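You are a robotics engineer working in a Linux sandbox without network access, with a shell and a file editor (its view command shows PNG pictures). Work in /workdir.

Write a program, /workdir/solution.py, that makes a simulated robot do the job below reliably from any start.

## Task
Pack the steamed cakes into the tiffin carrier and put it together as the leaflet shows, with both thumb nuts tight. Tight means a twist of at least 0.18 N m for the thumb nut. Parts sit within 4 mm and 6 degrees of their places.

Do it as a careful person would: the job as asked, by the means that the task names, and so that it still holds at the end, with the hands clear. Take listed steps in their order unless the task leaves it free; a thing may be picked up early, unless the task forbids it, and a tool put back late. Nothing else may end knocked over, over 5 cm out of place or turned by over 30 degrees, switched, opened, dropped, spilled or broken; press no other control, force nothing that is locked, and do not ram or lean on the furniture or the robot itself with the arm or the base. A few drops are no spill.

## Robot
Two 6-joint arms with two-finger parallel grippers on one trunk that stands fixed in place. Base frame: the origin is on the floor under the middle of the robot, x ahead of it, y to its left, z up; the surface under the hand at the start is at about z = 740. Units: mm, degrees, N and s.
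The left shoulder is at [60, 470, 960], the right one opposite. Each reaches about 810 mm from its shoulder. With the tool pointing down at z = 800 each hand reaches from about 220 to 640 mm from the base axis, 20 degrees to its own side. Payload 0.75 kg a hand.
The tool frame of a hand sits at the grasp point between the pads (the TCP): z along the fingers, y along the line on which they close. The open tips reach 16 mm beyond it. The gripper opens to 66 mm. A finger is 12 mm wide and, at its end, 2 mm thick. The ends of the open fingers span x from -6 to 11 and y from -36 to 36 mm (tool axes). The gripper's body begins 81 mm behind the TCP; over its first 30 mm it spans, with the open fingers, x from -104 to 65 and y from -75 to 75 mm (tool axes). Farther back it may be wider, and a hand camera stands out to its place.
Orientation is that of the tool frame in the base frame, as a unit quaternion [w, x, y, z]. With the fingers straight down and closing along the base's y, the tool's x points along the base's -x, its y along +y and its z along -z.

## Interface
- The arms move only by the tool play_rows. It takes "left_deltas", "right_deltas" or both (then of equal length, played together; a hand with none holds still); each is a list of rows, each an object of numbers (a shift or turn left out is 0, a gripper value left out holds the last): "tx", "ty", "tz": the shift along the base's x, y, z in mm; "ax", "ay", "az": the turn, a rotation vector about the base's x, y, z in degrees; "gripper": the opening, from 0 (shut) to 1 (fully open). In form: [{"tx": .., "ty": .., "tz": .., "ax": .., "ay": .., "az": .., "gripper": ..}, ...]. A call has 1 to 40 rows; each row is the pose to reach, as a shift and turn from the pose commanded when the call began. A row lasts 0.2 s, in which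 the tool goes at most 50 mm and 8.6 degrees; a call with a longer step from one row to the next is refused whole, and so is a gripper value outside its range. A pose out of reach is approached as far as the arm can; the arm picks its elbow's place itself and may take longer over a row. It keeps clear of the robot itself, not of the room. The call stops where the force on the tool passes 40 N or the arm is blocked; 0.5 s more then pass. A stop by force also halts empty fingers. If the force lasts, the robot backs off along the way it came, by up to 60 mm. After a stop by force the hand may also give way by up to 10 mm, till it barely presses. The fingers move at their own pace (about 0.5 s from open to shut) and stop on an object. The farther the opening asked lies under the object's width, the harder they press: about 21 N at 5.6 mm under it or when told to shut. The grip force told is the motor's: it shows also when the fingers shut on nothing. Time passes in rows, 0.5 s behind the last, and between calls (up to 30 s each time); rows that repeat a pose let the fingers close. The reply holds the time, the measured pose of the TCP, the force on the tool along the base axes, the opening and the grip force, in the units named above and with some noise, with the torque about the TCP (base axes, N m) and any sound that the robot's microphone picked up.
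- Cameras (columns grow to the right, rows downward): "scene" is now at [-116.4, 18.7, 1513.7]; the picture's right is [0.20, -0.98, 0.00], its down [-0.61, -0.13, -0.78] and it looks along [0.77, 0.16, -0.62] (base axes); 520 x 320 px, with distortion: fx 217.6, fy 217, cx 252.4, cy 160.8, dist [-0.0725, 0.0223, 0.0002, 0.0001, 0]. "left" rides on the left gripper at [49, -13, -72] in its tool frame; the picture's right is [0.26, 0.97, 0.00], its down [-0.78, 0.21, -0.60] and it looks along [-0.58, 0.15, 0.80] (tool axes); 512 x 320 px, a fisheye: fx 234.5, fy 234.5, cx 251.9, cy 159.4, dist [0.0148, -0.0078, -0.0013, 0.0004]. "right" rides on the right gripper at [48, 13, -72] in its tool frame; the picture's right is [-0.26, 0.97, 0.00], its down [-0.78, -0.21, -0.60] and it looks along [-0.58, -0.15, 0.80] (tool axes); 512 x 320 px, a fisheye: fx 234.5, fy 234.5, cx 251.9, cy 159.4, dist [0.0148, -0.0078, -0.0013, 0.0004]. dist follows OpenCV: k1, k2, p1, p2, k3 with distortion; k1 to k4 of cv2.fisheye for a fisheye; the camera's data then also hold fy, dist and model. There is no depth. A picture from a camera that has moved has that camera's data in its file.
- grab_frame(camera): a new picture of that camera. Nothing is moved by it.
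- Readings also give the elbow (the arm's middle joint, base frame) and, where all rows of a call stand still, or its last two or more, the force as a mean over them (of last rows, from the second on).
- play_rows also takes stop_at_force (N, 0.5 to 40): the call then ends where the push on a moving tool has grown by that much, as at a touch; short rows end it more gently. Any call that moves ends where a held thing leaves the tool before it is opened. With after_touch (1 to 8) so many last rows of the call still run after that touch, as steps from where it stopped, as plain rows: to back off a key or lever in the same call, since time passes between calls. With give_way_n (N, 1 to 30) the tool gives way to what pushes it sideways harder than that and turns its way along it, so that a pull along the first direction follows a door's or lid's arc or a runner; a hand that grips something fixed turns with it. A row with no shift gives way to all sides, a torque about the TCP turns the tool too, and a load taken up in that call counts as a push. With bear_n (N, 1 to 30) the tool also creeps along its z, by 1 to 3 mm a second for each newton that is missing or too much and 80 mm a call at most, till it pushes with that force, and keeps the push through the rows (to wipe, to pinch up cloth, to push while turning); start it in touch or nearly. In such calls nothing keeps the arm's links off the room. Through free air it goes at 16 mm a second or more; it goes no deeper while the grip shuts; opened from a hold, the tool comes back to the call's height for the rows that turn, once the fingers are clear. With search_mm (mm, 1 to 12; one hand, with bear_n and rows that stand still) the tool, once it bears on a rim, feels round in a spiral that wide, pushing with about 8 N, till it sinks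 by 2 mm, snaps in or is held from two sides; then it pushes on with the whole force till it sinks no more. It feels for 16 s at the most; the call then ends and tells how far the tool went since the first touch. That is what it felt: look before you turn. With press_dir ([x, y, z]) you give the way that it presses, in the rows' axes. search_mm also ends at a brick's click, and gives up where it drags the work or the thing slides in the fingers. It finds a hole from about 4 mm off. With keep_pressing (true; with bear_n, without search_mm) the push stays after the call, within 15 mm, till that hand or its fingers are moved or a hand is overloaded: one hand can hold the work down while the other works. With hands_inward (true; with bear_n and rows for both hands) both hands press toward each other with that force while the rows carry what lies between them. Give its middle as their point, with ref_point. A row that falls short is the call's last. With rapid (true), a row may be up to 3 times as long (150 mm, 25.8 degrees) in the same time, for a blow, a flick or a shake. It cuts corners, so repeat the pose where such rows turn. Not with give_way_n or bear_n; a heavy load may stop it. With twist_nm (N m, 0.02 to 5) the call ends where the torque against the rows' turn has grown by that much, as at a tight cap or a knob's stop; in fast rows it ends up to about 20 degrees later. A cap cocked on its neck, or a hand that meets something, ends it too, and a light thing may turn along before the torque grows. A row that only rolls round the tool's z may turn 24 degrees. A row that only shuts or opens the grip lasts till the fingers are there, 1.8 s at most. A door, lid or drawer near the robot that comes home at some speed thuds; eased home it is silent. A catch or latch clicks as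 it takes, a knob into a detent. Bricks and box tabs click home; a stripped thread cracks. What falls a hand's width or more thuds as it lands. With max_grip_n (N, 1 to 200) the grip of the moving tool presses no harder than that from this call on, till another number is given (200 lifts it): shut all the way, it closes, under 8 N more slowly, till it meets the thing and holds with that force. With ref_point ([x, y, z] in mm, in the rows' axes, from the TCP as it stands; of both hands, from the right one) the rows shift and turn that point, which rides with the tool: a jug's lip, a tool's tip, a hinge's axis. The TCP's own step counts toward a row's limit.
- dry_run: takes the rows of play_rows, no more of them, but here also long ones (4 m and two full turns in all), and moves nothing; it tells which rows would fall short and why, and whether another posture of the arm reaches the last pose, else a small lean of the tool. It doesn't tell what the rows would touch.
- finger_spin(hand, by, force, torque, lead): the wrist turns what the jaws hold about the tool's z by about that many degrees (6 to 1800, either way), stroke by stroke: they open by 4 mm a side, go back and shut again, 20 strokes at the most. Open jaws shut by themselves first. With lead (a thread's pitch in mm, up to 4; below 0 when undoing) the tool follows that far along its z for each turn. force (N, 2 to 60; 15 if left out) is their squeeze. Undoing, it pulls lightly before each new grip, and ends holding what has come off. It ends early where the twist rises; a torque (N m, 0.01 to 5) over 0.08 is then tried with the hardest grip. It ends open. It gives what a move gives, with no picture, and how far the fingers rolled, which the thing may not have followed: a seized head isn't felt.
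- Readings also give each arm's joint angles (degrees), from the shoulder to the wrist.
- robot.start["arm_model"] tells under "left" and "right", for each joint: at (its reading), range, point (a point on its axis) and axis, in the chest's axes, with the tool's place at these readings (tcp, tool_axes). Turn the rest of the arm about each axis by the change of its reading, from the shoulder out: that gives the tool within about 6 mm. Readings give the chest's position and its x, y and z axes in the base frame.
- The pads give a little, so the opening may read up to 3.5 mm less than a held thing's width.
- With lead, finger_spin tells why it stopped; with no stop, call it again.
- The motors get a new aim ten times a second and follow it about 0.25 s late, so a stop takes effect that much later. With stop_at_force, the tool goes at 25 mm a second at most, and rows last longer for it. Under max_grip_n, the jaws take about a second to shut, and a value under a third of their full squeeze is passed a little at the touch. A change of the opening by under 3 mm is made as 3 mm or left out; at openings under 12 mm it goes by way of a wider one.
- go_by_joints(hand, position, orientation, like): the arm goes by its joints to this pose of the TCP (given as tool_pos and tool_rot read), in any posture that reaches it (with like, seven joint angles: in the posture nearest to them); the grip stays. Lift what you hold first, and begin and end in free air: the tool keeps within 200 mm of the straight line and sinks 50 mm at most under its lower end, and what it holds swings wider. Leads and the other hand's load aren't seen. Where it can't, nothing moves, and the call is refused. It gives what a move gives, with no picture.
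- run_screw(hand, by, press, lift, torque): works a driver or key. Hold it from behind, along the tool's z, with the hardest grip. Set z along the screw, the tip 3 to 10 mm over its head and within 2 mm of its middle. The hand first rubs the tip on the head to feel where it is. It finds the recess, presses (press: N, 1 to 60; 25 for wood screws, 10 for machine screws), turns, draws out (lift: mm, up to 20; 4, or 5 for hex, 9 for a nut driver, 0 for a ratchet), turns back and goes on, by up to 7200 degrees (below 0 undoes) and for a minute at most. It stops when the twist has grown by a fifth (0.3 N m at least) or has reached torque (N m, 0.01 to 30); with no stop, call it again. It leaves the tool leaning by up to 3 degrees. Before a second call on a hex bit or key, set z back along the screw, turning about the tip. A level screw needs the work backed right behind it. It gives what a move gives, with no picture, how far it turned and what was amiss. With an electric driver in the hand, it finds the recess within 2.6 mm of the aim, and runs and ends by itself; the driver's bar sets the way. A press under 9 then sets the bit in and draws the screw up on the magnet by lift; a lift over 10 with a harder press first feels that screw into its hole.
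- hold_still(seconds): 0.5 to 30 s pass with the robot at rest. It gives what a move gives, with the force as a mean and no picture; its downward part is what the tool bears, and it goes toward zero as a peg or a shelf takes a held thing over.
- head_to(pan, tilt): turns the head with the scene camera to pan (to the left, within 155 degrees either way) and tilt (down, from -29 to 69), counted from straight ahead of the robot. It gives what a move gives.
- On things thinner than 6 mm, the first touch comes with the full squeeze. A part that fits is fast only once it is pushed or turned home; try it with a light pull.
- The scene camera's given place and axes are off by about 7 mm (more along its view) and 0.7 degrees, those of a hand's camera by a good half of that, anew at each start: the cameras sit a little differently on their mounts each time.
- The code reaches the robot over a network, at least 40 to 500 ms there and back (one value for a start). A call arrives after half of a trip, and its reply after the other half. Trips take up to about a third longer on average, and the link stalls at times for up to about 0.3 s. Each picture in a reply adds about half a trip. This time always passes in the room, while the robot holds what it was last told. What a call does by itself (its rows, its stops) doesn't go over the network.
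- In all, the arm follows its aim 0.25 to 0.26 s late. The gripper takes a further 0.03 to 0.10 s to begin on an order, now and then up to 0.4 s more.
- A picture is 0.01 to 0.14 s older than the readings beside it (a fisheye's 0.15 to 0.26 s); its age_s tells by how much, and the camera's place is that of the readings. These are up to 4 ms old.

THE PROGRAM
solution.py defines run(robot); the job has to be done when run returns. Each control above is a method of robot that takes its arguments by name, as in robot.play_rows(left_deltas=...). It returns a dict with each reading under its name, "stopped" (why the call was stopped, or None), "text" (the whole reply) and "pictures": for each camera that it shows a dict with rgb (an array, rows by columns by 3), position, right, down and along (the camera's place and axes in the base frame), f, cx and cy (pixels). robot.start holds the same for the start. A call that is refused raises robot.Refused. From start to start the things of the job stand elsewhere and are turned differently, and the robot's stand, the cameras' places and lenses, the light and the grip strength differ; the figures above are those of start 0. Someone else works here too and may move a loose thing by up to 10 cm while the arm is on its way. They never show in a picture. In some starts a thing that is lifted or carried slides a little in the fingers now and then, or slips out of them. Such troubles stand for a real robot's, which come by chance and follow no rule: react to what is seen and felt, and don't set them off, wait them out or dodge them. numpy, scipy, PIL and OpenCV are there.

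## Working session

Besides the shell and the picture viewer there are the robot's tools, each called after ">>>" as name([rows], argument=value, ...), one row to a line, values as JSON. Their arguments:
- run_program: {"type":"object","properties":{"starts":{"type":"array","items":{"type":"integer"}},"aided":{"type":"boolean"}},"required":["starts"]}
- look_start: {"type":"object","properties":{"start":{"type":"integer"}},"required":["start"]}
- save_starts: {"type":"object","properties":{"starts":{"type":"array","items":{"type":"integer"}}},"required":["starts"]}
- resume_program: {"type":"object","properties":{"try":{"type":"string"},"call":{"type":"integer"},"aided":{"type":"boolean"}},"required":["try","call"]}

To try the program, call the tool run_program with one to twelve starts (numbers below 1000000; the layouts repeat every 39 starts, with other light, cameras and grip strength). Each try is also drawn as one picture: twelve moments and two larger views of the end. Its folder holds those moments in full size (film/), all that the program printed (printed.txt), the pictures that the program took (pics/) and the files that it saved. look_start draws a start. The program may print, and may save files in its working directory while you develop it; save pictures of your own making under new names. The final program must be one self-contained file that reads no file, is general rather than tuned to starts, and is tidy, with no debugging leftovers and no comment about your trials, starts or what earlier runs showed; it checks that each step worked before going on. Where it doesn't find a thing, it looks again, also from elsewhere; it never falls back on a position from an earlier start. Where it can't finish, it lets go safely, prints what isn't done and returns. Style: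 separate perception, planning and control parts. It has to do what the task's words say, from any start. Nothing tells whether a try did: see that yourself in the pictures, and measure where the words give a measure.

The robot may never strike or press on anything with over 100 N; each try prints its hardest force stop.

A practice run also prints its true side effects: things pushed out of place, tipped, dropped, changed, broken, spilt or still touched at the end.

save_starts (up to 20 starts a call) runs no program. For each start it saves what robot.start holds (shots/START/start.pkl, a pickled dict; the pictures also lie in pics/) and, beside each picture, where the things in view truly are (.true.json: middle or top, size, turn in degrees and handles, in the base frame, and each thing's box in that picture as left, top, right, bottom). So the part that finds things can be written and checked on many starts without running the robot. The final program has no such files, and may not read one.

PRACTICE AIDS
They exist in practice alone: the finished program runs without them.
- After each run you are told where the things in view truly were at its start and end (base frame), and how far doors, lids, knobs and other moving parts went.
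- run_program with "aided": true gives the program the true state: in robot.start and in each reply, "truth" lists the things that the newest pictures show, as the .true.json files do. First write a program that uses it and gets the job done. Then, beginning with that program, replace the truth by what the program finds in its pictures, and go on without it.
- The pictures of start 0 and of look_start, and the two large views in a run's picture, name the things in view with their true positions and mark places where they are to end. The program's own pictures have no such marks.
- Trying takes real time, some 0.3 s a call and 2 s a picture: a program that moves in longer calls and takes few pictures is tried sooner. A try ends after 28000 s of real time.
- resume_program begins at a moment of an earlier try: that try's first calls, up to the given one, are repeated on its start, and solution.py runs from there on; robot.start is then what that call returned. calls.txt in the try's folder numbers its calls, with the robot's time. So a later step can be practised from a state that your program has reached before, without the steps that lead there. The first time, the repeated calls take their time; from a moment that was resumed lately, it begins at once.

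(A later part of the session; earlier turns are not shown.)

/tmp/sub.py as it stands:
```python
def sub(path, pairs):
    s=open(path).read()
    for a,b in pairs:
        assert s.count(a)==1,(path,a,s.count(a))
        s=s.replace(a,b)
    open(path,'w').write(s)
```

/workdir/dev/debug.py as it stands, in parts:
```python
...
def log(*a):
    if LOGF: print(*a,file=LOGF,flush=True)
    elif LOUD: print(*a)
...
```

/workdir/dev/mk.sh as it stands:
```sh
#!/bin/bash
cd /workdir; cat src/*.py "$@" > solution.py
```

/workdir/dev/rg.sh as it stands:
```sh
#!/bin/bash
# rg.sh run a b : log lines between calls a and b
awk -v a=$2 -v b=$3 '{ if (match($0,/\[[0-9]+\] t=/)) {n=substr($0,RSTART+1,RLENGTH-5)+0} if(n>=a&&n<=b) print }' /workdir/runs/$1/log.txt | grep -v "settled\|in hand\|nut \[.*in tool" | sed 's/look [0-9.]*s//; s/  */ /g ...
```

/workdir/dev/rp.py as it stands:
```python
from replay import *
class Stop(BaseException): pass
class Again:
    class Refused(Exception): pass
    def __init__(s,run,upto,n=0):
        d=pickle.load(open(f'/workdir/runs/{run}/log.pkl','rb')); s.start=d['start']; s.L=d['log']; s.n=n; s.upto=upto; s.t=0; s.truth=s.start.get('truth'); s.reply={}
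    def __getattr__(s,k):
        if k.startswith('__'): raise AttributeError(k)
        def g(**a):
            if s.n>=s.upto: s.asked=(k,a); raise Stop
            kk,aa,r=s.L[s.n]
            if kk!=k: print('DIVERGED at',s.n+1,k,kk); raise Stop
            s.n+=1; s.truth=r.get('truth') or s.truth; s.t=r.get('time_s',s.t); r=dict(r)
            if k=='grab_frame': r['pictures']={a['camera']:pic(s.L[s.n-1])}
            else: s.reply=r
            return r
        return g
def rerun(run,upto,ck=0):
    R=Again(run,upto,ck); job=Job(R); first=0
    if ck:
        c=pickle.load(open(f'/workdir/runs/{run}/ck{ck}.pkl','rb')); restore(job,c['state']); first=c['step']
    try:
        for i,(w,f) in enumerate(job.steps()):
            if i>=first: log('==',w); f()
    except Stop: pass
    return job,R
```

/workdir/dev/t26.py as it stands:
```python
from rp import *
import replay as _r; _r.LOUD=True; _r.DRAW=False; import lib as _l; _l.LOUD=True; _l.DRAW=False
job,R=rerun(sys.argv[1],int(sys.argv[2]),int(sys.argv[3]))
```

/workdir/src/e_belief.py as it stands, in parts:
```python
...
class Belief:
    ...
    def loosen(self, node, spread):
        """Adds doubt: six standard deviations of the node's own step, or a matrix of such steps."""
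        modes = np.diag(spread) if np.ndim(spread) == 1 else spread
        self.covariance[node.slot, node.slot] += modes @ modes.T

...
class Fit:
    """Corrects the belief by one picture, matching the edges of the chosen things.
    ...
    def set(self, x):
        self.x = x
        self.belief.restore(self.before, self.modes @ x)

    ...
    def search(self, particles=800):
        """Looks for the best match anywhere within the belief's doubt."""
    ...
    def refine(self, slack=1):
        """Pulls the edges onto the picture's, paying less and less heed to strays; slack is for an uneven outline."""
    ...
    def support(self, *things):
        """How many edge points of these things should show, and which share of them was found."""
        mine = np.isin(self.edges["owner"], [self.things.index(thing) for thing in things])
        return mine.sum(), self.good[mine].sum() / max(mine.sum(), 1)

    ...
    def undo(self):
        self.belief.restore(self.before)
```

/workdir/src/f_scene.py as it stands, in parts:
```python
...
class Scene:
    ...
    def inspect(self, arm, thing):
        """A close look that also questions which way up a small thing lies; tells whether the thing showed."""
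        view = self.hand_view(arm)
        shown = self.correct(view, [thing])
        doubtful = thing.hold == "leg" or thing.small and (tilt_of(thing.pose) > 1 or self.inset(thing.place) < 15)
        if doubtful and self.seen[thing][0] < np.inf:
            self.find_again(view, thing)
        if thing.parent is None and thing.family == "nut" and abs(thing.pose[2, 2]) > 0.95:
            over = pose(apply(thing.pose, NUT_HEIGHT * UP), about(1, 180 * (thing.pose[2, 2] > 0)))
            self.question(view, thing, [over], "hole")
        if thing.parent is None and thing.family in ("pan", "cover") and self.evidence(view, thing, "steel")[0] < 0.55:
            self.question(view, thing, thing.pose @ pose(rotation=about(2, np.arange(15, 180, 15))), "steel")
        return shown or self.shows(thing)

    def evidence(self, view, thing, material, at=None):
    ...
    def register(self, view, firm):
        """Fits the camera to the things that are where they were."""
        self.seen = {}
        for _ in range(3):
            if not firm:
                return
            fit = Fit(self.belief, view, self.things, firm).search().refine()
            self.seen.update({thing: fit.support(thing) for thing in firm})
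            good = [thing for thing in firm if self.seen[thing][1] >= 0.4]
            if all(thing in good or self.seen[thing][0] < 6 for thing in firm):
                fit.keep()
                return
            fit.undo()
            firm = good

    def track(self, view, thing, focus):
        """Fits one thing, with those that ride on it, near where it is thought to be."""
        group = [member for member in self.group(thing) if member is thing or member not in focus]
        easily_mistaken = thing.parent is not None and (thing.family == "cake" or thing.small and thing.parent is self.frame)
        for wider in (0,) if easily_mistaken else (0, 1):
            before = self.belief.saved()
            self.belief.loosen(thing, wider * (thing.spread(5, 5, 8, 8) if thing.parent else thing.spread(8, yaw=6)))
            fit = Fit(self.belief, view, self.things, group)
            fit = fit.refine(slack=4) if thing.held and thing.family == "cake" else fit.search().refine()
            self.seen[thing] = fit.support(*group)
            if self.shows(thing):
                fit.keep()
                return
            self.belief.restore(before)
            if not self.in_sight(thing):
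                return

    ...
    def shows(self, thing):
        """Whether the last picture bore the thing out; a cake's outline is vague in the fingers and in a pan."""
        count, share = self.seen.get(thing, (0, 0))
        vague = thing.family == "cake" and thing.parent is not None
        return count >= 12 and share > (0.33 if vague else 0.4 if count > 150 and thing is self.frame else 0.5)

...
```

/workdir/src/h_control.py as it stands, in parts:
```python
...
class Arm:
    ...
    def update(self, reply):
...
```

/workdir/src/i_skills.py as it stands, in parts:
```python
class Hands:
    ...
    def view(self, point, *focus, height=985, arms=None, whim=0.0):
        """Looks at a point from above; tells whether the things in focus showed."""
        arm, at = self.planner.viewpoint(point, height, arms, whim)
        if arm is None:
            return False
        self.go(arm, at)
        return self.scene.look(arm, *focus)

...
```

```bash
cd /workdir; cat src/g_plan.py
```

```text
# ======================================================================================
# Planning: grasps, free space, ways, and where to put things down
# ======================================================================================

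DOWN = np.diag([-1.0, 1.0, -1.0])
BACK_OFF = pose((0, 0, -45))        # from a grasp to where the hand takes its last look
LIFT = 30.0
NUT_GRASP_HEIGHT = 22.5
STROKE = 90.0                       # the open fingers would meet the handle in a longer one
MOST_LEAN = 56.0

Grip = namedtuple("Grip", "opening release least most force")
GRIPS = {"pan": Grip(30, 20, 1, 9, 200), "cover": Grip(46, 34, 15, 24, 200), "handle": Grip(42, 30, 11, 20, 200),
         "leg": Grip(20, 16, 0.6, 6, 200), "nut": Grip(46, 33, 21, 28, 200), "cake": Grip(60, 48, 29, 44, 4)}
Seat = namedtuple("Seat", "parent local")
Transfer = namedtuple("Transfer", "cost arm grasp opening goal seat")


def tool_turn(yaw, lean=0.0):
    """The tool pointing down with its camera side at yaw + 180; a lean swings its body to that side."""
    return about(2, yaw) @ about(1, -np.asarray(lean)) @ DOWN


def spun(count):
    """That many poses, turned evenly about z."""
    return pose(rotation=about(2, np.arange(count) * 360 / count))


def grasp_table(hold):
    """Tool poses in a thing's own frame, and what each costs when the thing is to be fitted with it.

    Parts with lugs are best held so that the camera sees the holes.
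    """
    def at(height, yaw, lean, depth=8, side=3):
        return pose(height * UP, tool_turn(yaw, lean)) @ pose((-side, 0, -depth))

    if hold == "pan":
        table = [(pose(PAN_WALL * heading(s * angle) + 42 * UP, tool_turn(s * (angle + 90), lean)),
                  ((angle - 38) / 20) ** 2 + ((lean + 33) / 11) ** 2 + 16 * (s < 0) if angle < 80 and -50 < lean < 0 else np.inf)
                 for s in SIDES for angle in (38, 55, 72, 90, 115, 142) for lean in (-54, -42, -30, -15, 0, 25)]
    elif hold == "cover":
        table = [(at(15.5, yaw, lean), ((yaw - 90) / 35) ** 2 + ((lean + 15) / 25) ** 2)
                 for yaw in range(0, 180, 15) for lean in (-36, -24, -12, 0, 15, 30)]
    elif hold == "leg":
        table = [(shifted(at(16, yaw, s * lean, 11, 3.4), (36.5, 0, 0)), np.inf)
                 for yaw in (90, 270) for s in SIDES for lean in (38, 46, 54)]
    elif hold == "handle":
        table = [(at(51, 0, lean), ((lean + 30) / 15) ** 2) for lean in (-42, -32, -22, -10, 0, 15, 30)]
    elif hold == "nut":
        table = [(at(9.5, 0, lean, 12, 2 * (lean != 0)), np.inf if lean else 0) for lean in range(-135, 136, 9)]
    else:
        table = [(at(23, 0, lean), ((lean + 8) / 30) ** 2 if abs(lean) < 45 else np.inf) for lean in range(-132, 133, 11)]
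    return tuple(np.array(column) for column in zip(*table))


GRASPS = {hold: grasp_table(hold) for hold in GRIPS}


def steady_pose(thing):
    """The thing's pose; for a round one, without the turn about its own axis that no picture shows."""
    return pose(thing.place, swing(UP, thing.pose[:3, 2])) if thing.small else thing.pose


def entry_height(thing, seat):
    """How far over its seat a thing meets the tips of the rods, or a cake the rim of its pan."""
    if thing.family == "cake":
        return PAN_HEIGHT - PLATE
    return ROD_TOP - seat.local[2, 3] - (PAN_HEIGHT - PLATE) * (thing.family == "pan")


def hover_height(thing, seat):
    """How far over its seat a thing is clear of the carrier."""
    return entry_height(thing, seat) + (PAN_HEIGHT + 10 if thing.family == "pan" else 18)


@functools.lru_cache(maxsize=None)
def hand_points(name, gap):
    """Points on a hand in its tool frame, and how much room each needs besides."""
    fingers = gripper_solids(gap)
    near, far = skin_of(fingers, 4), skin_of(fingers, 9)
    side = -13 if name == "left" else 13
    body = skin_of([box((-25, 25), (-75, 75), (-111, -81), "robot"), box((-104, -25), (-25, 25), (-150, -100), "robot"),
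                    box((25, 65), (side - 20, side + 20), (-111, -60), "robot")], 11)
    points = np.vstack([near[near[:, 2] > -14], far[far[:, 2] <= -14]])
    return np.vstack([points, body]), np.r_[np.zeros(len(points)), np.full(len(body), 4.0)]


@functools.lru_cache(maxsize=None)
def coarse_skin(kind):
    return skin_of(SOLIDS[kind], 7)


class Space:
    """The free space over the table, leaving out one thing and what rides on it."""

    ENOUGH, LIMB = 24.0, 42.0
    TRUNK = 200.0, 828.0    # how far ahead and up the robot's own stand keeps its arms off

    def __init__(self, scene, ignored=None):
        self.to_board = inverse(scene.board.pose)
        others = [thing for thing in scene.things[2:] if not thing.rides_on(ignored)]
        self.points = np.vstack([apply(thing.pose, SKINS[thing.kind]) for thing in others] + [np.zeros((1, 3))])
        self.tree = cKDTree(self.points, balanced_tree=False, compact_nodes=False)

    def distance(self, points, within, floor=True):
        """From each point to the nearest thing, the leaflet behind the board, the robot's stand, or the floor."""
        x, y, z = np.moveaxis(apply(self.to_board, points), -1, 0)
        result = np.minimum(self.tree.query(points, distance_upper_bound=within)[0], within)
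        result = np.minimum(result, np.maximum.reduce([195 - y, np.abs(x) - 340, z - 260]))
        result = np.minimum(result, (points[..., ::2] - self.TRUNK).max(-1))
        beside = np.maximum(np.abs(x) - BOARD_HALF[0], np.abs(y) - BOARD_HALF[1])
        return np.minimum(result, 1.6 * (z + np.clip(beside - 3, 0, BOARD_Z - TABLE_Z))) if floor else result

    def room(self, arm, poses, gap, load=None):
        """The least clearance of the arm, and of the thing it holds, at each of these tool poses."""
        points, needs = hand_points(arm.name, round(gap))
        if load is not None:
            extra = apply(load.local, coarse_skin(load.kind))
            points, needs = np.vstack([points, extra]), np.r_[needs, np.zeros(len(extra))]
        _, elbow, wrist, tcp = arm.chain.links(arm.chain.joints(poses))
        limb = np.concatenate([np.linspace(elbow, wrist, 9), np.linspace(wrist, (wrist + 1.5 * tcp) / 2.5, 6)[:4]])
        return np.minimum((self.distance(apply(poses, points), self.ENOUGH + 4) - needs).min(-1),
                          self.distance(limb, self.ENOUGH + self.LIMB).min(0) - self.LIMB).clip(None, self.ENOUGH)


def crowding(room):
    """What it costs to work with so little clearance."""
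    return 36 / room - 36 / Space.ENOUGH if room > 2 else 60 - 10 * room if room > -3 else np.inf


def strain(arm, poses):
    """What each tool pose costs for being near the ends of the joints' ranges; inf beyond them."""
    joints = arm.joints_for(poses)
    slack = arm.chain.slack(joints)
    lean = 180 - tilt_of(poses)
    cost = 3 * (np.maximum(1 - slack / 20, 0) ** 2).sum(-1) + (joints[..., 3] / 70) ** 2 + (lean / 40) ** 4 + np.maximum(lean - 46, 0) / 2
    return np.where((slack.min(-1) < 0) | (lean > MOST_LEAN), np.inf, cost)


def approach_strain(arm, poses):
    return np.maximum.reduce([strain(arm, p) for p in (poses, poses @ BACK_OFF, raised(poses, LIFT))])


def column_strain(arm, poses, height):
    return np.maximum(strain(arm, poses), strain(arm, raised(poses, height)))


def onward_costs(arm, thing, spots, seat):
    """What it would cost at least to fit the thing from each of these poses, if nothing stood in the way."""
    (grasps, costs), spins = GRASPS[thing.family], spun(12 if thing.small else 2)
    if seat is not None:
        costs = costs + column_strain(arm, seat.parent.pose @ seat.local @ spins @ grasps[:, None], hover_height(thing, seat)).min(1)
    usable = np.isfinite(costs)
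    return (approach_strain(arm, spots[:, None, None] @ (spins[:, None] @ grasps[usable])) + costs[usable]).min((1, 2), initial=np.inf)


def travel(arm, poses):
    """A small cost for the time that it takes to get to each pose."""
    return np.abs((arm.joints_for(poses) - arm.linkage.joints) * [2, 2, 2, 1, 1, 1]).max(-1) / 200


def cheapest(bounds, extra, patience=150):
    """The least sum of a bound and its extra cost, and its index; extras are worked out only as needed."""
    best = np.inf, None
    for count, flat in enumerate(np.argsort(bounds, axis=None)[:10 * patience]):
        index = np.unravel_index(flat, bounds.shape)
        if bounds[index] >= best[0] or count > patience and best[1] is not None:
            break
        cost = bounds[index] + extra(*index)
        if cost < best[0]:
            best = cost, index
    return best


def easing(length):
    """The shares of a move done after each row, for one that would take so many rows at full speed."""
    count = int(length) + (3 if length > 1 else 1)
    speeds = np.minimum(np.minimum(np.arange(count), np.arange(count)[::-1]) + 0.6, 1.3) if count > 4 else np.ones(count)
    return np.cumsum(speeds) / speeds.sum()


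def glide(a, b, pace=1.0):
    """The poses of a straight move, one a row."""
    step = step_between(a, b)
    return np.array([moved(a, share * step) for share in easing(max(norm(step[:3]) / 36, norm(step[3:]) / 6.5) / pace)])


def step_sizes(poses):
    """The shift and the turn from each pose to the next."""
    cosine = ((poses[1:, :3, :3] * poses[:-1, :3, :3]).sum((1, 2)) - 1) / 2
    return norm(np.diff(poses[:, :3, 3], axis=0), axis=1), np.degrees(np.arccos(np.clip(cosine, -1, 1)))


def detour(chain, ends, height, swerve):
    """Joint angles along a way between two poses: up to a height, over and down, swerving most at its middle."""
    def leg(end):
        rise = max(height - end[2, 3], 0)
        shares = np.linspace(0, 1, int(np.ceil((rise + norm(swerve)) / 15)) + 1)[:, None]
        return np.unwrap(chain.joints(shifted(end, shares * rise * UP + 0.4 * shares ** 3 * swerve)), period=360, axis=0)

    up, down = map(leg, ends)
    middle = (up[-1] + down[-1]) / 2
    bump = wrap(chain.joints(shifted(chain.tool(middle), 0.6 * swerve)) - middle) if norm(swerve) else np.zeros(6)
    count = int(((np.abs(up[-1] - down[-1]) + 3 * np.abs(bump)) / [2, 2, 3, 5, 5, 8]).max()) + 2
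    over = np.linspace(up[-1], down[-1], count) + np.outer(np.sin(np.linspace(0, np.pi, count)), bump)
    joints = np.vstack([up[:-1], over, down[-2::-1]])
    return joints.clip(np.minimum(chain.LOW, joints[[0, -1]].min(0)), np.maximum(chain.HIGH, joints[[0, -1]].max(0)))


def clear_way(scene, arm, target, gap):
    """The poses, one a row, of the lowest way to the target that keeps clear of everything; None if there is none."""
    space, chain, ends = Space(scene, arm.held), arm.chain, np.array([arm.pose, target])
    heights = np.arange(np.clip(ends[:, 2, 3].min(), 1000 if scene.missing else 0, 1100), 1110, 30)
    swerves = np.array([(0, 0, 0), (-70, 0, 0), (-140, 0, 0), (-70, 0, 70), (-210, 0, 0), (-100, 100, 0), (-100, -100, 0)])
    best = -np.inf, None, None
    for swerve, height in itertools.product(swerves, heights):
        joints = detour(chain, ends, height, swerve)
        poses = chain.tool(joints)
        room, (shifts, turns) = space.room(arm, poses, gap, arm.held), step_sizes(poses)
        gone = np.r_[0, np.cumsum(shifts + turns)]
        wanted = np.minimum(np.minimum(room[0] + 0.08 * gone, room[-1] + 0.08 * (gone[-1] - gone)), 22) - 3
        spare = (room - wanted).min()
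        if spare > best[0] + 0.5:
            speeds = np.clip(1.5 * np.minimum(room[1:], room[:-1]), 12, 36)
            best = spare, joints, np.r_[0, np.cumsum(np.maximum(shifts / speeds, turns / 6.5) + 1e-6)]
        if spare >= 0 or best[0] > -5 and height == heights[-1]:
            break
    spare, joints, rows = best
    if spare < -12:
        return None
    return chain.tool(np.column_stack([np.interp(rows[-1] * easing(rows[-1]), rows, angles) for angles in joints.T]))


class Mover:
    """Weighs the ways in which one arm can take one thing, where it is or from another pose, and set it down."""

    def __init__(self, space, arm, thing, rng, origin=None):
        self.hold = thing.hold if origin is None else thing.family
        self.space, self.arm, self.thing, self.grip = space, arm, thing, GRIPS[self.hold]
        self.spins = spun(24 if thing.small else 2)
        self.holding = arm.held is thing and origin is None
        self.opening = self.grip.release + 4 if thing.place[2] > BOARD_Z + 10 and origin is None else self.grip.opening
        if self.holding:
            self.grasps = self.takes = inverse(thing.local)[None]
            self.fit_costs = self.take_costs = np.zeros(1)
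            if 180 - tilt_of(self.grasps[0]) > {"nut": 4, "cake": 52, "leg": 0}.get(self.hold, 180):
                self.fit_costs = np.full(1, np.inf)
        else:
            self.grasps, self.fit_costs = GRASPS[self.hold]
            self.take_costs, self.takes = self.weigh_takes(steady_pose(thing) if origin is None else origin, rng)

    def weigh_takes(self, origin, rng):
        """For each grasp the cost of taking the thing, and the grasp as it is best turned.

        The handle and a pan may also be taken askew, since they swing into line as the fingers shut.
        A pan has to swing up, so the fingers point into it.
        """
        slants = {"handle": [0, -10, 10, -20, 20], "pan": [0, 12, 24]}.get(self.hold, [0])
        outward = np.where((self.grasps[:, :2, 1] * self.grasps[:, :2, 3]).sum(1) < 0, -1, 1)
        takes = self.spins[:, None] @ self.grasps[:, None, None] @ pose(rotation=about(0, np.outer(outward, slants)))[:, None]
        takes = takes.reshape(len(takes), -1, 4, 4)
        poses = origin @ takes
        slanting = (poses[..., 2, 1] / {"pan": 0.05, "handle": 0.13}.get(self.hold, 0.3)) ** 2
        bounds = approach_strain(self.arm, poses) + travel(self.arm, poses) + slanting
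        bounds += rng.uniform(0, self.thing.failures, bounds.shape)

        def extra(at):
            return crowding(self.space.room(self.arm, np.array([at, at @ pose((0, 0, -22)), at @ BACK_OFF, raised(at, LIFT)]),
                                            self.opening).min())

        found = [cheapest(row, lambda k: extra(options[k]), 8) for row, options in zip(bounds, poses)]
        return np.array([cost for cost, _ in found]), np.array([row[index or 0] for row, (_, index) in zip(takes, found)])

    def column_crowding(self, at, height):
        heights = np.linspace(0, height ** 0.5, 3 + int(height / 40)) ** 2
        return crowding(self.space.room(self.arm, raised(at, heights), self.grip.release).min())

    def seat_goals(self, seat):
        """The poses in which the thing sits right, and the tool's for each grasp and each of those."""
        goals = seat.parent.pose @ seat.local @ spun(36 if self.thing.small else 2)
        return goals, goals @ self.grasps[:, None]

    def fit(self, seat):
        """The best transfer straight to the seat."""
        goals, poses = self.seat_goals(seat)
        height = hover_height(self.thing, seat)
        bounds = (self.take_costs + self.fit_costs)[:, None] + column_strain(self.arm, poses, height)
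        bounds += travel(self.arm, poses) * self.holding
        cost, index = cheapest(bounds, lambda g, k: self.column_crowding(poses[g, k], height), 300)
        return Transfer(cost, self.arm, self.takes[index[0]], self.opening, goals[index[1]], seat) if index else None

    def resting_poses(self):
        """Poses on a flat floor to let the thing go in, with their costs: a tipped thing may be left to rock or lie."""
        tips = {0: 0.0}
        if self.thing.small and (tilt_of(self.thing.pose) > 38 or self.holding):
            lying = 80 if self.thing.family == "cake" else 90
            tips.update({s * tip: cost for s in SIDES for tip, cost in ((9, 1.5), (18, 5), (lying, 30))})
        poses = pose(rotation=about(1, np.array(list(tips))))
        points = apply(poses, SKINS[self.thing.kind])
        return shifted(poses, -points.mean(1) * [1, 1, 0] - points.min(1) * UP), np.array(list(tips.values()))

    def park(self, spots, spot_costs):
        """The best transfer to one of these upright poses on the board, and that pose's index."""
        rests, rest_costs = self.resting_poses()
        usable = np.flatnonzero(np.isfinite(self.take_costs))
        goals = (spots[:, None, None] @ (self.spins[::2 if self.thing.small else 1, None] @ rests)).reshape(-1, 4, 4)
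        costs = (spot_costs[:, None, None] + np.zeros((len(goals) // len(spots) // len(rests), 1)) + rest_costs).ravel()
        poses = goals @ self.grasps[usable, None]
        bounds = self.take_costs[usable, None] + costs + column_strain(self.arm, poses, 2 * LIFT)
        bounds += travel(self.arm, poses) * self.holding
        cost, index = cheapest(bounds, lambda g, k: self.column_crowding(poses[g, k], 2 * LIFT))
        if index is None:
            return None, None
        transfer = Transfer(cost, self.arm, self.takes[usable[index[0]]], self.opening, goals[index[1]], None)
        return transfer, index[1] * len(spots) // len(goals)


def free_spots(scene, space, thing, keep_out):
    """Upright poses on the board in which the thing would stand free, and a cost for near neighbours."""
    grid = np.array(list(itertools.product(np.arange(-410, 411, 10.0), np.arange(-150, 151, 10.0), [0])))
    places = apply(scene.board.pose, grid)
    taken = cKDTree(np.vstack([space.points[::3, :2], keep_out]))
    body = {"pan": 64, "cover": 64, "handle": 11, "cake": 22, "nut": 13}[thing.family]
    places = places[(taken.query(places[:, :2])[0] > body + 7) & (scene.inset(places) > min(body + 12, 50))]
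    spots = pose(places[:, None], about(2, np.arange(0, 180, 180 if thing.small else 15))).reshape(-1, 4, 4)
    room = taken.query(spots[:, :2, 3])[0] - body
    if not thing.small:
        ends = apply(spots, [(s * x, 0, 0) for s in SIDES for x in (26, 52, 78)])
        room = np.minimum(room, taken.query(ends[..., :2])[0].min(1) - 14)
        room = np.where(scene.inset(ends).min(1) > (5 if thing.family == "handle" else -30), room, 0)
    return spots[room > 7], 60 / room[room > 7]


def spot_marks(spots):
    """Points that lie the farther apart the more the upright poses differ."""
    return np.c_[spots[:, :2, 3], 25 * heading(2 * yaw_of(spots))]


class Planner:
    """Decides on the next transfer, on where the frame is to stand, and on where to look from."""

    def __init__(self, scene):
        self.scene, self.arms, self.fitter = scene, scene.rig.arms, scene.rig.left
        self.rng = np.random.default_rng(0)

    def transfer(self, thing, seat=None, keep_out=np.zeros((0, 2))):
        """The next transfer that gets a thing to its seat, by way of a spot on the board if need be.

        Without a seat, it gets the thing away from the keep_out points.
        """
        space = Space(self.scene, thing)
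        holder = next((arm for arm in self.arms if arm.held is thing), None)
        movers = [Mover(space, arm, thing, self.rng) for arm in self.arms if holder in (None, arm)]
        direct = movers[0].fit(seat) if seat and movers[0].arm is self.fitter else None
        if direct and holder and thing.askew:
            direct = direct._replace(cost=direct.cost + 100)
        if direct and direct.cost < (30 if holder else 14):
            return direct
        movers = [mover for mover in movers if np.isfinite(mover.take_costs).any()]
        spots, costs = free_spots(self.scene, space, thing, keep_out)
        costs = costs + norm(spots[:, :3, 3] - thing.place, axis=1) / 250 + 3
        for rest in thing.rests:
            costs += 8 * (norm(spot_marks(spots) - spot_marks(rest[None]), axis=1) < 25)
        for count in (30, 150) if len(spots) else ():
            options = [self.stopover(mover, spots[near], costs[near], seat)
                       for mover in movers for near in [self.shortlist(spots, costs, mover.arm, count)]]
            if any(options):
                return min(filter(None, options + [direct]), key=lambda option: option.cost)
        return direct

    def shortlist(self, spots, costs, arm, count):
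        """The indices of some good spots, well apart, in reach of this arm and of the one that fits things."""
        for user in (arm, self.fitter):
            reach = norm(spots[:, :2, 3] - user.chain.shoulder[:2], axis=1)
            costs = costs + (np.maximum(reach - 540, 0) / 50) ** 2 + (np.maximum(330 - reach, 0) / 50) ** 2
        marks, chosen = spot_marks(spots), []
        while len(chosen) < count and np.isfinite(costs).any():
            chosen.append(costs.argmin())
            costs = np.where(norm(marks - marks[chosen[-1]], axis=1) < 22, np.inf, costs)
        return chosen

    def stopover(self, mover, spots, costs, seat):
        """The best transfer to one of the spots, counting what it costs to go on from there."""
        detoured = 25 + np.abs(norm(spots[:, :2, 3] - self.fitter.chain.shoulder[:2], axis=1) - 450) / 10
        onward, checked = np.minimum(onward_costs(self.fitter, mover.thing, spots, seat), detoured), set()
        while True:
            option, k = mover.park(spots, costs + onward)
            if option is None or k in checked or len(checked) == 12:
                return option
            checked.add(k)
            fitter = Mover(mover.space, self.fitter, mover.thing, self.rng, spots[k])
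            cost = getattr(fitter.fit(seat), "cost", np.inf) if seat else min(fitter.take_costs + fitter.fit_costs)
            onward[k] = np.clip(cost - 5, onward[k], detoured[k])

    def site(self, fixed):
        """Where the frame should stand for the fitting arm to turn both nuts.

        Gives that pose, the things in the way there (none of the fixed ones), and the ground it passes over.
        """
        frame, shoulder = self.scene.frame, self.fitter.chain.shoulder
        steps = np.array(list(itertools.product(np.arange(-195, 61, 15), np.arange(-60, 391, 15), (0, -15, 15, -30, 30))))
        sites = pose(frame.place + steps * [1, 1, 0], about(2, yaw_of(frame.pose) + steps[:, 2]))
        reach = norm(apply(sites, [(s * SPAN, 0, 0) for s in SIDES])[..., :2] - shoulder[:2], axis=2)
        corners = apply(sites, list(itertools.product((-94, 94), (-67, 67), [0])))
        bounds = (np.maximum(reach.max(1) - 525, 0) / 10) ** 2 + (np.maximum(380 - reach.min(1), 0) / 20) ** 2
        bounds += (np.minimum(self.scene.inset(corners).min(1), 0) / 8) ** 2 + (np.minimum(sites[:, 1, 3] - 250, 0) / 40) ** 2
        bounds += 2 * steps.any(1) + norm(steps[:, :2], axis=1) / 120 + (steps[:, 2] / 15) ** 2
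        loose = [thing for thing in self.scene.things[2:] if not thing.rides_on(frame)]
        trees = [cKDTree(apply(thing.pose, coarse_skin(thing.kind))[:, :2]) for thing in loose]
        sole = np.array(list(itertools.product(np.linspace(-94, 94, 17), np.linspace(-67, 67, 13), [0])))

        def passage(k):
            ground = apply(glide(frame.pose, sites[k]), sole).reshape(-1, 3)
            fresh = ground[(np.abs(apply(inverse(frame.pose), ground)[:, :2]) > [97, 70]).any(1), :2]
            return ground[:, :2], [tree.query(fresh, distance_upper_bound=40)[0].min(initial=40) for tree in trees]

        def extra(k):
            return sum((np.inf if thing in fixed else 3 if thing.small else 5) if gap < 12 else 15 / gap - 15 / 40
                       for thing, gap in zip(loose, passage(k)[1]))

        _, index = cheapest(bounds, extra, 600)
        ground, gaps = passage(index)
        return sites[index], [thing for thing, gap in zip(loose, gaps) if gap < 12], ground

    def haul_grasp(self, pan, site):
        """The grasp of the pan on the frame with which the frame is best slid to the site, or None."""
        arm, space = self.fitter, Space(self.scene, pan)
        mover = Mover(space, arm, pan, self.rng)
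        beside = Space(self.scene, self.scene.frame)
        poses = np.array([moved(self.scene.frame.pose, share * step_between(self.scene.frame.pose, site))
                          for share in np.linspace(0, 1, 6)]) @ pan.local @ mover.takes[:, None]
        bounds = mover.take_costs + column_strain(arm, poses, 40).max(1) + mover.fit_costs.clip(0, 3)
        _, index = cheapest(bounds, lambda g: crowding(beside.room(arm, poses[g], GRIPS["pan"].release).min())
                            + mover.column_crowding(pan.pose @ mover.takes[g], 60))
        return None if index is None else mover.takes[index]

    def viewpoint(self, point, height, arms=None, whim=0.0):
        """An arm, and a pose at least that high from which its camera has the point in view."""
        space, best = Space(self.scene), (np.inf, None, None)
        turns = tool_turn(np.arange(0, 360, 20)[:, None, None], np.array([-25, -10, 5, 20])[:, None])
        sights = turns[..., :3, 2] * np.cos(np.radians([8, 22]))[:, None] - turns[..., :3, 0] * np.sin(np.radians([8, 22]))[:, None]
        for arm in arms or self.arms:
            mounts = turns @ arm.told_mount[:3, 3]
            distance = (height + mounts[..., 2] - point[2]) / -sights[..., 2]
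            poses = pose(point - distance[..., None] * sights - mounts, turns)
            bounds = strain(arm, poses) + 2 * travel(arm, poses) + distance / 60 + self.rng.uniform(0, whim, distance.shape)
            cost, index = cheapest(bounds, lambda *k: 3 * crowding(space.room(arm, poses[k][None], arm.gap)[0]), 30)
            if cost < best[0]:
                best = cost, arm, poses[index]
        return best[1:]

    def stroke_middle(self, nut, seat, near=None):
        """The tool's pose halfway through a stroke on a nut, with the fingers abreast of the handle.

        Of the two, it is the one nearer to a given pose, or else the one that shows the carrier if the wrist allows.
        """
        place = apply(seat.parent.pose, [*nut.local[:2, 3], seat.local[2, 3]])
        facing, averted = pose(place + NUT_GRASP_HEIGHT * UP, tool_turn(bearing(seat.parent.place - place) + np.array([0, 180])))
        if near is not None:
            return facing if near[:3, 0] @ facing[:3, 0] > 0 else averted
        return facing if abs(self.fitter.joints_for(facing)[5]) + STROKE / 2 < Chain.HIGH[5] - 10 else averted

    def rest_pose(self, arm):
        return pose(arm.chain.shoulder + [270, 0, 70], tool_turn(0))
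```

```bash
cd /workdir; python3 - <<'E'
import sys; sys.path.insert(0,'/tmp')
from sub import sub
sub('src/f_scene.py',[('''            fit = Fit(self.belief, view, self.things, firm).search().refine()
            self.seen.update({thing: fit.support(thing) for thing in firm})''','''            fit = self.fit_camera(view, firm)
            self.seen.update({thing: fit.support(thing) for thing in firm})'''),
('''    def track(self, view, thing, focus):''','''    def fit_camera(self, view, firm):
        """Where most edges are missed, the hand may be farther from its readings than they allow for."""
        fit = Fit(self.belief, view, self.things, firm).search().refine()
        count, share = fit.support(*firm)
        if count > 150 and share < 0.5:
            fit.undo()
            self.belief.loosen(view.camera.parent, [3, 3, 3, 1, 1, 1])
            wider = Fit(self.belief, view, self.things, firm).search().refine()
            if wider.support(*firm)[1] > share + 0.15:
                return wider
            fit.set(fit.x)
        return fit

    def track(self, view, thing, focus):''')])
E
dev/mk.sh dev/debug.py dev/full.py; cat dev/t34.py; cat dev/debug.py; cat dev/full.py; cat dev/replay.py; ls runs/030_start213 | head -20
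```

```text
import re,sys,glob
for f in sorted(sum([glob.glob(f'/workdir/runs/{r}_*/log.txt') for r in sys.argv[1:]],[])):
    out=[]; ph=[]; n=0
    for l in open(f):
        m=re.search(r'\[(\d+)\] t=',l)
        if m: n=int(m[1])
        if 'BAD' in l:
            b=[x for x in eval(l.split('BAD ')[1]) if x[1]>80 and x[2]<.41]
            if len(b)>=2: out.append(f"{n}:"+'+'.join(x[0][:2] for x in b))
        m=re.search(r'FOUND (.*?) \[.*true\[([^\]]*)\]',l)
        if m and sum(float(v)**2 for v in m[2].split())>40**2: ph.append(f'{n}:{m[1]}')
    print(f.split('/')[-2][:3],f.split('/')[-2][9:],' '.join(out[:14]),'PHANTOM' if ph else '',*ph)


# ---------------- dev only ----------------
import pickle, time
np.set_printoptions(linewidth=220,suppress=True,precision=1)
KIND=lambda n:n.replace('tiffin ','').replace('steamed ','').replace('carrying ','').replace('thumb ','').replace('black work ','')
DRAW=True; LOUD=False; LOGF=None
def log(*a):
    if LOGF: print(*a,file=LOGF,flush=True)
    elif LOUD: print(*a)
class Tap:
    """records calls"""
    def __init__(s,robot): s._r=robot; s.start=robot.start; s.Refused=robot.Refused; s.log=[]; s.reply={}; s.n=0; s.truth=robot.start.get('truth'); s.t=0
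    def __getattr__(s,k):
        if k.startswith('__'): raise AttributeError(k)
        f=getattr(s._r,k)
        def g(**a):
            r=f(**a); s.n+=1; s.truth=r.get('truth') or s.truth; s.t=r.get('time_s',s.t)
            s.log.append((k,a,{x:({c:{y:w for y,w in p.items() if y!='rgb'} for c,p in v.items()} if x=='pictures' else v) for x,v in r.items()}))
            if k!='grab_frame': s.reply=r
            if k=='grab_frame': s.log[-1][2]['jpg']=cv2.imencode('.png',r['pictures'][a['camera']]['rgb'])[1]
            if r.get('stopped'): log(f'  [{s.n}] stopped:',r['stopped'])
            for l in r.get('text','').split('\n'):
                if l.startswith('heard'): log(f'  [{s.n}] SOUND',l)
            return r
        return g
    def save(s): pickle.dump(dict(start=s.start,log=s.log),open('log.pkl','wb'))
def overlay(view,things,scale=2):
    im=cv2.resize(np.clip(view.raw,0,255).astype(np.uint8)[...,::-1],None,fx=scale,fy=scale,interpolation=cv2.INTER_CUBIC)
    e=visible_edges(view,things,[t for t in things if t.kind!='table']); off,cl=match_edges(view,e,2)
    for p,o,c in zip(e['pixels'],off,cl):
        cv2.circle(im,tuple(np.rint(((p+.5)*scale-.5)*4).astype(int)),int(scale*1.6),(0,255,0) if c>.25 and abs(o)<1.3 else (0,0,255),-1,cv2.LINE_AA,2)
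    return im
def show(p): return f'{p[:3,3]} yaw {yaw_of(p):.1f} tilt {tilt_of(p):.1f}'
def middle(t): return apply(t.pose,[0,0,(SKINS[t.kind][:,2].max())/2]) if t.kind in SKINS else t.place
def versus(t,truth):
    c=[x for x in truth or [] if KIND(x['name'])==t.kind]
    if not c: return ''
    x=min(c,key=lambda x:norm(middle(t)-x['centre']))
    return f"true{np.round(middle(t)-x['centre']).astype(int)} tilt {tilt_of(t.pose):.0f}/{x.get('tilt',0)}"+('' if t.small else f" dyaw {wrap(yaw_of(t.pose)-x['yaw'],180):.0f}")
_hv=Scene.hand_view
def hand_view(self,*a): self.last=_hv(self,*a); return self.last
Scene.hand_view=hand_view
_look=Scene.correct
def look(self,view,focus):
    t0=time.process_time(); had=self.things; r=_look(self,view,focus); R=self.rig.robot; n=R.n
    if DRAW: cv2.imwrite(f'o{n:04d}.jpg',overlay(self.last,self.things),[1,85])
    bad=[(t.kind,int(c),round(float(s),2)) for t,(c,s) in self.seen.items() if 12<c<1e9 and s<.45 and t not in focus]
    log(f'  [{n}] t={R.t:.0f} look {time.process_time()-t0:.1f}s',*[f'{t.kind} {self.seen[t][0]:.0f} {self.seen[t][1]:.2f} {versus(t,R.truth)};' for t in focus if t in self.seen],'BAD '+str(bad) if bad else '')
    for t in self.things:
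        if t not in had or self.seen.get(t,(0,))[0]>1e9: log('     FOUND',t.kind,show(t.pose),versus(t,R.truth))
    return r
Scene.correct=look
HIST=[]
SHORT=lambda t:''.join(w[0] for w in t.kind.split()) if ' ' in t.kind else t.kind[:3]
def wrapm(cls,name,after=None,before=None):
    f=getattr(cls,name)
    def g(self,*a,**k):
        if before: before(self,*a,**k)
        t0=time.process_time(); r=f(self,*a,**k)
        if after: after(self,r,time.process_time()-t0,*a,**k)
        return r
    setattr(cls,name,g)
def _tr(self,r,dt,thing,seat=None,keep_out=None):
    if r is None: log('  PLAN none',thing.kind); return
    at=steady_pose(thing)@r.grasp; to=r.goal@(r.grasp if r.arm.held or not thing.small else Hands.unspun(r.grasp))
    log(f'  PLAN {thing.kind} {show(thing.pose)} {r.arm.name} {"held" if r.arm.held else "pick"} -> {"seat" if r.seat else "park"} {show(r.goal)} cost {r.cost:.1f} lean {180-tilt_of(at):.0f}>{180-tilt_of(to):.0f} ({dt:.1f}s)')
    if r.arm.held and (not r.seat or r.cost>8): HIST.append(f'{SHORT(thing)}{"" if r.seat else "/"+r.arm.name[0]}:{r.cost:.0f}')
wrapm(Planner,'transfer',_tr)
def _si(self,r,dt,fixed):
    d=step_between(self.scene.frame.pose,r[0]); reach=norm(apply(r[0],[(s*SPAN,0,0) for s in SIDES])[:,:2]-self.fitter.chain.shoulder[:2],axis=1)
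    log(f'  SITE {show(r[0])} move {d[[0,1,5]]} reach {reach} blockers {[t.kind for t in r[1]]} ({dt:.1f}s)')
    if not r[1]: HIST.append(f'haul({d[0]:.0f},{d[1]:.0f},{d[5]:.0f})' if d.any() and norm(d)>1 else f'reach{reach.max():.0f}')
wrapm(Planner,'site',_si)
wrapm(Hands,'thread',lambda self,r,dt,arm,*a: log('   THREADED'))
def _ns(self,r,dt,angle,step,twist):
    if r[1] or r[2] or step<10: log(f'   STROKE {r[0]:.0f} stop {r[1]} aside {r[2]} twist {twist:.2f} q6 {self.arm.linkage.joints[5]}',[(x['centre'][2],x['yaw']) for x in self.hands.rig.robot.truth or [] if 'nut' in x['name'] and x['centre'][2]>900])
wrapm(Nutting,'stroke',_ns)
wrapm(Nutting,'watch',lambda self,r,dt,*a: log(f'     nut {self.nut.local[:3,3]-self.seat.local[:3,3]} in tool {apply(inverse(self.arm.pose),self.nut.place+9.5*UP)} frame {show(self.scene.frame.pose)}'))
wrapm(Arm,'settle',lambda self,r,dt,target,*a,**k: log('   settled',step_between(target,self.pose)))

def _sr(self,r,dt,thing,seat): log(f'   SITS {thing.kind} off {thing.local[:3,3]-seat.local[:3,3]} tilt {tilt_of(thing.local):.1f}',versus(thing,self.rig.robot.truth))
wrapm(Job,'check_seat',_sr)
def _tk(self,r,dt,arm,thing,grasp,opening): log(f'   TAKE {thing.kind} {r} gap {arm.gap}')
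wrapm(Hands,'take',_tk)
def _ch(self,r,dt,arm,*o):
    t=arm.held; log(f'     in hand {t.local[:3,3]} axis {t.local[:3,2]*57.3} gap {arm.gap}'+(f' rel {show(inverse(self.scene.frame.pose)@t.pose)} F {self.rig.robot.reply.get(arm.name+"_ft_force")}' if o else ''))
wrapm(Hands,'check_hold',_ch)
Job.TIME_LIMIT=2200
_run=run
RESUME=globals().get('RESUME')
def snapshot(job):
    b=job.rig.belief; ix=lambda n:None if n is None else b.nodes.index(n)
    return dict(saved=b.saved(),parents=[ix(n.parent) for n in b.nodes],found=[(t.found,t.failures,t.rests,t.askew) for t in job.scene.stock],fitted=[ix(t) for t in job.fitted],gains=job.scene.gains,
      arms=[(a.aim,ix(a.held),a.told_mount,a.linkage.joints,a.linkage.read,a.gap,a.chain.shoulder) for a in job.rig.arms])
def restore(job,d):
    b=job.rig.belief; nd=lambda i:None if i is None else b.nodes[i]
    b.restore(d['saved']); job.fitted=[nd(i) for i in d['fitted']]; job.scene.gains=d['gains']
    for n,p in zip(b.nodes,d['parents']): n.parent=nd(p)
    for t,f in zip(job.scene.stock,d['found']): t.found,t.failures,t.rests,t.askew=(*f,[],False)[:4]
    for a,x in zip(job.rig.arms,d['arms']): a.aim,h,a.told_mount,a.linkage.joints,a.linkage.read,a.gap,_=x; a.held=nd(h)
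def run(robot):
    global LOGF
    import traceback,builtins,base64,zlib
    LOGF=open('log.txt','w'); R=Tap(robot); t0=time.time(); ck=None
    if RESUME:
        ck=pickle.loads(zlib.decompress(base64.b64decode(RESUME))); R.n=ck['n']; R.t=R.start['time_s']
        R.start={**ck['start'],**{k:v for k,v in R.start.items() if k!='pictures'}}
    def both(*a):
        log('PRINT',*a); builtins.print(*[str(x)[:150] for x in a])
        if str(a[0]).startswith('Stopped'): log(traceback.format_exc())
    globals()['print']=lambda *a,**k: builtins.print(*a,**k) if k else both(*a)
    st=Job.steps
    def mark(job,i):
        s={k:v for k,v in R.start.items() if k not in('truth','text')}; s['pictures']={c:{y:w for y,w in p.items() if y!='rgb'} for c,p in s['pictures'].items()}
        pickle.dump(dict(n=R.n,step=i,start=s,state=snapshot(job)),open(f'ck{R.n}.pkl','wb'))
    def steps(self):
        globals()['MARK2']=lambda job:mark(job,99)
        if ck: restore(self,ck['state'])
        if ck and 'experiment' in globals(): yield 'experiment',lambda:experiment(self,R); return
        for i,(w,f) in enumerate(st(self)):
            if not ck or i>=ck['step']: yield w,(lambda i=i,w=w,f=f:(log(f'== {w} [{R.n}] t={R.t:.0f}'),globals().update(MARK=lambda:mark(self,i)),mark(self,i),f()))
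    Job.steps=steps
    for cls,name in((Hands,'fit'),(Nutting,'__enter__')): wrapm(cls,name,before=lambda self,*a,name=name,**k:(log(f'  -- {name} [{R.n}]'),globals().get('MARK',int)()))
    try: _run(R)
    except Exception: print(traceback.format_exc()[-900:])
    finally: R.save(); print(f'robot {R.t:.0f}s real {time.time()-t0:.0f}s cpu {time.process_time():.0f}s calls {R.n}',*HIST)
from lib import *
exec(open('/workdir/dev/full.py').read().split('def run(robot)')[0],globals())
class Rob:
    Refused=Exception; n=0; t=0; truth=None
def load(run,ck,logrun=None):
    c=pickle.load(open(f'../runs/{run}/ck{ck}.pkl','rb')); R=Rob(); R.start=c['start']; job=Job(R); restore(job,c['state'])
    L=pickle.load(open(f'../runs/{logrun or run}/log.pkl','rb'))['log']
    return job,(L if logrun else L[ck:])
def pic(entry):
    k,a,r=entry; p=dict(r['pictures'][a['camera']]); p['rgb']=cv2.imdecode(r['jpg'],1); return p
calls.txt
ck0.pkl
ck110.pkl
ck130.pkl
ck142.pkl
ck166.pkl
ck183.pkl
ck224.pkl
ck226.pkl
ck236.pkl
ck256.pkl
ck266.pkl
ck272.pkl
ck289.pkl
ck296.pkl
ck308.pkl
ck328.pkl
ck339.pkl
ck347.pkl
ck362.pkl
```

```bash
cd /workdir/dev; head -20 lib.py; dev=1; ./rg.sh 030_start213 183 200 2>/dev/null | cut -c1-220 | head -30; echo ------; OMP_NUM_THREADS=1 python3 t26.py 030_start213 192 183 2>&1 | cut -c1-220 | tail -22; echo -----;  OMP_NUM_THREADS=1 python3 t26.py 030_start213 20 0 2>&1 | cut -c1-220 | tail -22
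```

```text
import sys,pickle,json,glob,os
for f in sorted(glob.glob('/workdir/src/*.py'))+['/workdir/dev/debug.py']: exec(compile(open(f).read(),f,'exec'),globals())
def layout(s):
    return sum([json.load(open(f'/workdir/shots/{s}/pics/000_{c}.true.json'))['things'] for c in('scene','left','right')],[])
class Still:
    Refused=Exception
    def __init__(s,n): s.start=pickle.load(open(f'/workdir/shots/{n}/start.pkl','rb')); s.start['truth']=layout(n)
def sheet(ims,cols,name='/workdir/v/a.png'):
    ims=list(ims)
    while len(ims)%cols: ims.append(ims[0]*0)
    cv2.imwrite(name,np.vstack([np.hstack(ims[i:i+cols]) for i in range(0,len(ims),cols)]))
 [183] t=443 frame 108 0.66 true[ 9 -11 0] dyaw -1; yellow pan 595 0.89 true[ 9 -10 0] dyaw -1; BAD [('pink cake', 42, 0.43)]
 SITS yellow pan off [ 0.2 0.9 -0.4] tilt 0.2 true[ 9 -10 0] dyaw -1
== put a brown cake in the yellow pan [183] t=443
 PLAN brown cake [302.9 329.7 753.8] yaw -116.8 tilt 80.8 left pick -> park [390.1 457.6 751.7] yaw 30.0 tilt 9.0 cost 61.4 lean 26>46 (1.0s)
 [186] t=454 brown cake 169 0.37 true[-191 -226 -3] tilt 81/80; BAD [('board', 109, 0.32), ('pink pan', 250, 0.24)]
PRINT Trying again: the brown cake is not where it was.
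 [188] t=459 BAD [('board', 93, 0.4), ('frame', 126, 0.15), ('green pan', 125, 0.38), ('yellow pan', 112, 0.32)]
 FOUND pink pan [393.9 313. 749. ] yaw -89.6 tilt 0.0 true[11 6 0] dyaw -2
 [190] t=462 BAD [('board', 88, 0.4), ('frame', 129, 0.2), ('green pan', 123, 0.34), ('yellow pan', 107, 0.33)]
 FOUND brown cake [550.5 280.6 782.9] yaw -137.4 tilt 73.6 true[ 49 -268 28] tilt 74/80
 PLAN brown cake [550.5 280.6 782.9] yaw -137.4 tilt 73.6 left pick -> park [427.7 455.3 749. ] yaw 60.0 tilt 0.0 cost 65.6 lean 42>33 (1.2s)
 [192] t=467 brown cake 40 0.53 true[ 54 -271 28] tilt 74/80; BAD [('pink pan', 235, 0.32)]
PRINT Trying again: the fingers missed the brown cake.
 PLAN brown cake [555.9 278.1 782.8] yaw -137.7 tilt 74.4 left pick -> park [427.7 455.4 749. ] yaw 60.0 tilt 0.0 cost 65.9 lean 41>33 (1.0s)
 [200] t=484 brown cake 35 0.29 true[ 55 -270 28] tilt 75/80; BAD [('frame', 268, 0.04), ('green pan', 246, 0.1), ('yellow pan', 131, 0.05)]
PRINT Trying again: the brown cake is not where it was.
------
== put a brown cake in the yellow pan
  PLAN brown cake [302.9 329.7 753.8] yaw -116.8 tilt 80.8 left pick -> park [390.1 457.6 751.7] yaw 30.0 tilt 9.0 cost 61.4 lean 26>46 (1.0s)
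  [186] t=454 look 0.7s brown cake 164 0.29 true[-191 -226   -3] tilt 81/80; 
Trying again: the brown cake is not where it was.
  [188] t=459 look 0.5s 
  [190] t=462 look 0.4s 
  [192] t=467 look 0.4s 
-----
     FOUND green cake [365.1 434.1 749. ] yaw 0.0 tilt 0.0 true[ -5 -16   0] tilt 0/0
  [0] t=0 look 5.0s 
     FOUND cover [ 393.1 -120.2  749. ] yaw -164.3 tilt 0.0 true[ -3 -11   0] tilt 0/0 dyaw -0
     FOUND yellow pan [ 572.  -143.4  749. ] yaw -88.6 tilt 0.0 true[ -3 -10   0] tilt 0/0 dyaw 1
     FOUND handle [431.   71.7 749. ] yaw -89.3 tilt 0.0 true[ -6 -13   0] tilt 0/0 dyaw 1
     FOUND brown cake [ 601.6 -291.2  749. ] yaw -0.0 tilt 0.0 true[  2 -11   0] tilt 0/0
     FOUND pink cake [ 317.6 -288.4  749.1] yaw 121.2 tilt 20.4 true[ -2 -11   4] tilt 20/17
     FOUND green cake [ 472.6 -308.6  749. ] yaw 0.0 tilt 0.0 true[  1 -13   0] tilt 0/0
     FOUND nut [343.   36.9 749. ] yaw 0.0 tilt 0.0 true[ -4 -14   0] tilt 0/0
     FOUND nut [325.2 105.3 757.9] yaw 101.7 tilt 88.3 true[ -5 -24   7] tilt 88/48
  [2] t=14 look 5.6s 
     FOUND frame [547.5  76.  749. ] yaw -89.7 tilt 0.0 true[-2 -9  0] tilt 0/0 dyaw 0
     FOUND nut [344.1  39.9 749. ] yaw 0.0 tilt 0.0 true[ -3 -11   0] tilt 0/0
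  [4] t=26 look 2.8s BAD [('green cake', 36, 0.44)]
     FOUND pink pan [381.8 297.7 749. ] yaw -88.0 tilt 0.0 true[-1 -9  0] tilt 0/0 dyaw -0
  [6] t=33 look 1.9s 
  [8] t=39 look 1.1s 
  [10] t=45 look 0.5s BAD [('nut', 29, 0.38)]
  [12] t=49 look 0.5s 
  [14] t=53 look 1.1s 
  [17] t=62 look 1.4s 
  [20] t=73 look 0.4s 
```

```bash
cd /workdir; ls runs | grep -E '^0(2[0-9]|30)' | sed 's/_start/ /' | awk '{a[$1]=a[$1]" "$2"("$2%39")"} END{for(k in a) print k, a[k]}' | sort; cd dev; (OMP_NUM_THREADS=1 timeout 500 python3 fake.py 1 17 2>&1 | tail -4 | cut -c1-300) & (OMP_NUM_THREADS=1 timeout 500 python3 fake.py 30 35 2>&1 | tail -4 | cut -c1-300); wait
```

```text
020  0(0)
021  1(1) 14(14) 16(16) 19(19) 22(22) 27(27) 34(34) 5(5)
024  19(19)
025  118(1) 122(5) 125(8) 133(16) 135(18) 136(19) 139(22) 142(25) 147(30) 150(33) 151(34) 154(37)
026  0(0)
027  154(37)
028  136(19)
029  142(25)
030  196(1) 200(5) 203(8) 211(16) 213(18) 214(19) 217(22) 219(24) 223(28) 225(30) 229(34) 232(37)
30 ok robot 894s cpu 73s haul(0,75,0) reach525 gc/l:8 gc/r:11 yp/r:8 bc/r:8 pc/r:8 nut/l:36 nut/l:11 nut/l:7
35 ok robot 853s cpu 22s haul(15,150,-15) reach528 gc/r:10 yp/r:10 bc/l:5 bc/r:9 pc/r:8 nut/l:7
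1 ok robot 955s cpu 57s han/l:6 nut/l:8 haul(-120,45,0) reach526 gc/l:15 gc/r:16 yp/r:18 bc/l:4 bc/r:15 pc/r:15 nut/l:8
17 ok robot 923s cpu 42s han/l:6 haul(-90,60,-30) reach523 gc/r:14 yp/r:20 bc/r:11 pc/r:10 nut/l:9
```

```bash
cd /workdir; python3 - <<'E'
import glob,re
A=[]
for f in sorted(glob.glob('runs/030_*/log.txt')+glob.glob('runs/025_*/log.txt')):
    L=open(f).read().split('\n'); last=None
    for l in L:
        m=re.search(r'\[(\d+)\] t=\S+ look \S+ (\w+ cake|nut) (\S+) (\S+) ',l)
        if m: last=(f.split('/')[1],m[1],m[2],float(m[3]),float(m[4]))
        if re.search(r'TAKE (\w+ cake|nut) True',l): A.append(last)
import numpy as np
for fam in ('cake','nut'):
    B=sorted([a for a in A if a[2].endswith(fam)],key=lambda a:a[3]); print(fam,len(B),B[:6]); print(np.percentile([b[4] for b in B],[0,5,25,50]))
E
```

```text
cake 211 [('030_start217', '173', 'brown cake', 91.0, 0.8), ('025_start151', '108', 'green cake', 92.0, 0.85), ('025_start118', '404', 'pink cake', 93.0, 0.84), ('025_start139', '216', 'brown cake', 94.0, 0.76), ('025_start122', '253', 'pink cake', 95.0, 0.86), ('025_start150', '271', 'pink cake', 96.0, 0.84)]
[0.54  0.615 0.77  0.81 ]
nut 70 [('025_start135', '706', 'nut', 58.0, 0.55), ('030_start223', '325', 'nut', 58.0, 0.97), ('030_start225', '340', 'nut', 58.0, 0.6), ('030_start225', '354', 'nut', 58.0, 0.84), ('030_start225', '367', 'nut', 58.0, 0.86), ('025_start133', '571', 'nut', 60.0, 0.53)]
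[0.53   0.6045 0.8625 0.96  ]
```

```bash
cd /workdir; python3 - <<'E'
import sys; sys.path.insert(0,'/tmp')
from sub import sub
sub('src/f_scene.py',[('''        return shown or self.shows(thing)
''','''        glimpsed = thing.family == "cake" and self.seen[thing][0] < 55     # too little to tell it from wood
        return (shown or self.shows(thing)) and not glimpsed
''')])
E
dev/mk.sh dev/debug.py dev/full.py; cd dev; OMP_NUM_THREADS=1 timeout 500 python3 fake.py 2 2>&1 | tail -2 | cut -c1-300; rm -rf ../old/src_v11; cp -r ../src ../old/src_v11
```

```text
2 ok robot 851s cpu 29s haul(30,225,0) reach526 gc/r:9 yp/r:7 bc/l:5 bc/r:7 pc/l:4 pc/r:7 nut/l:7
```

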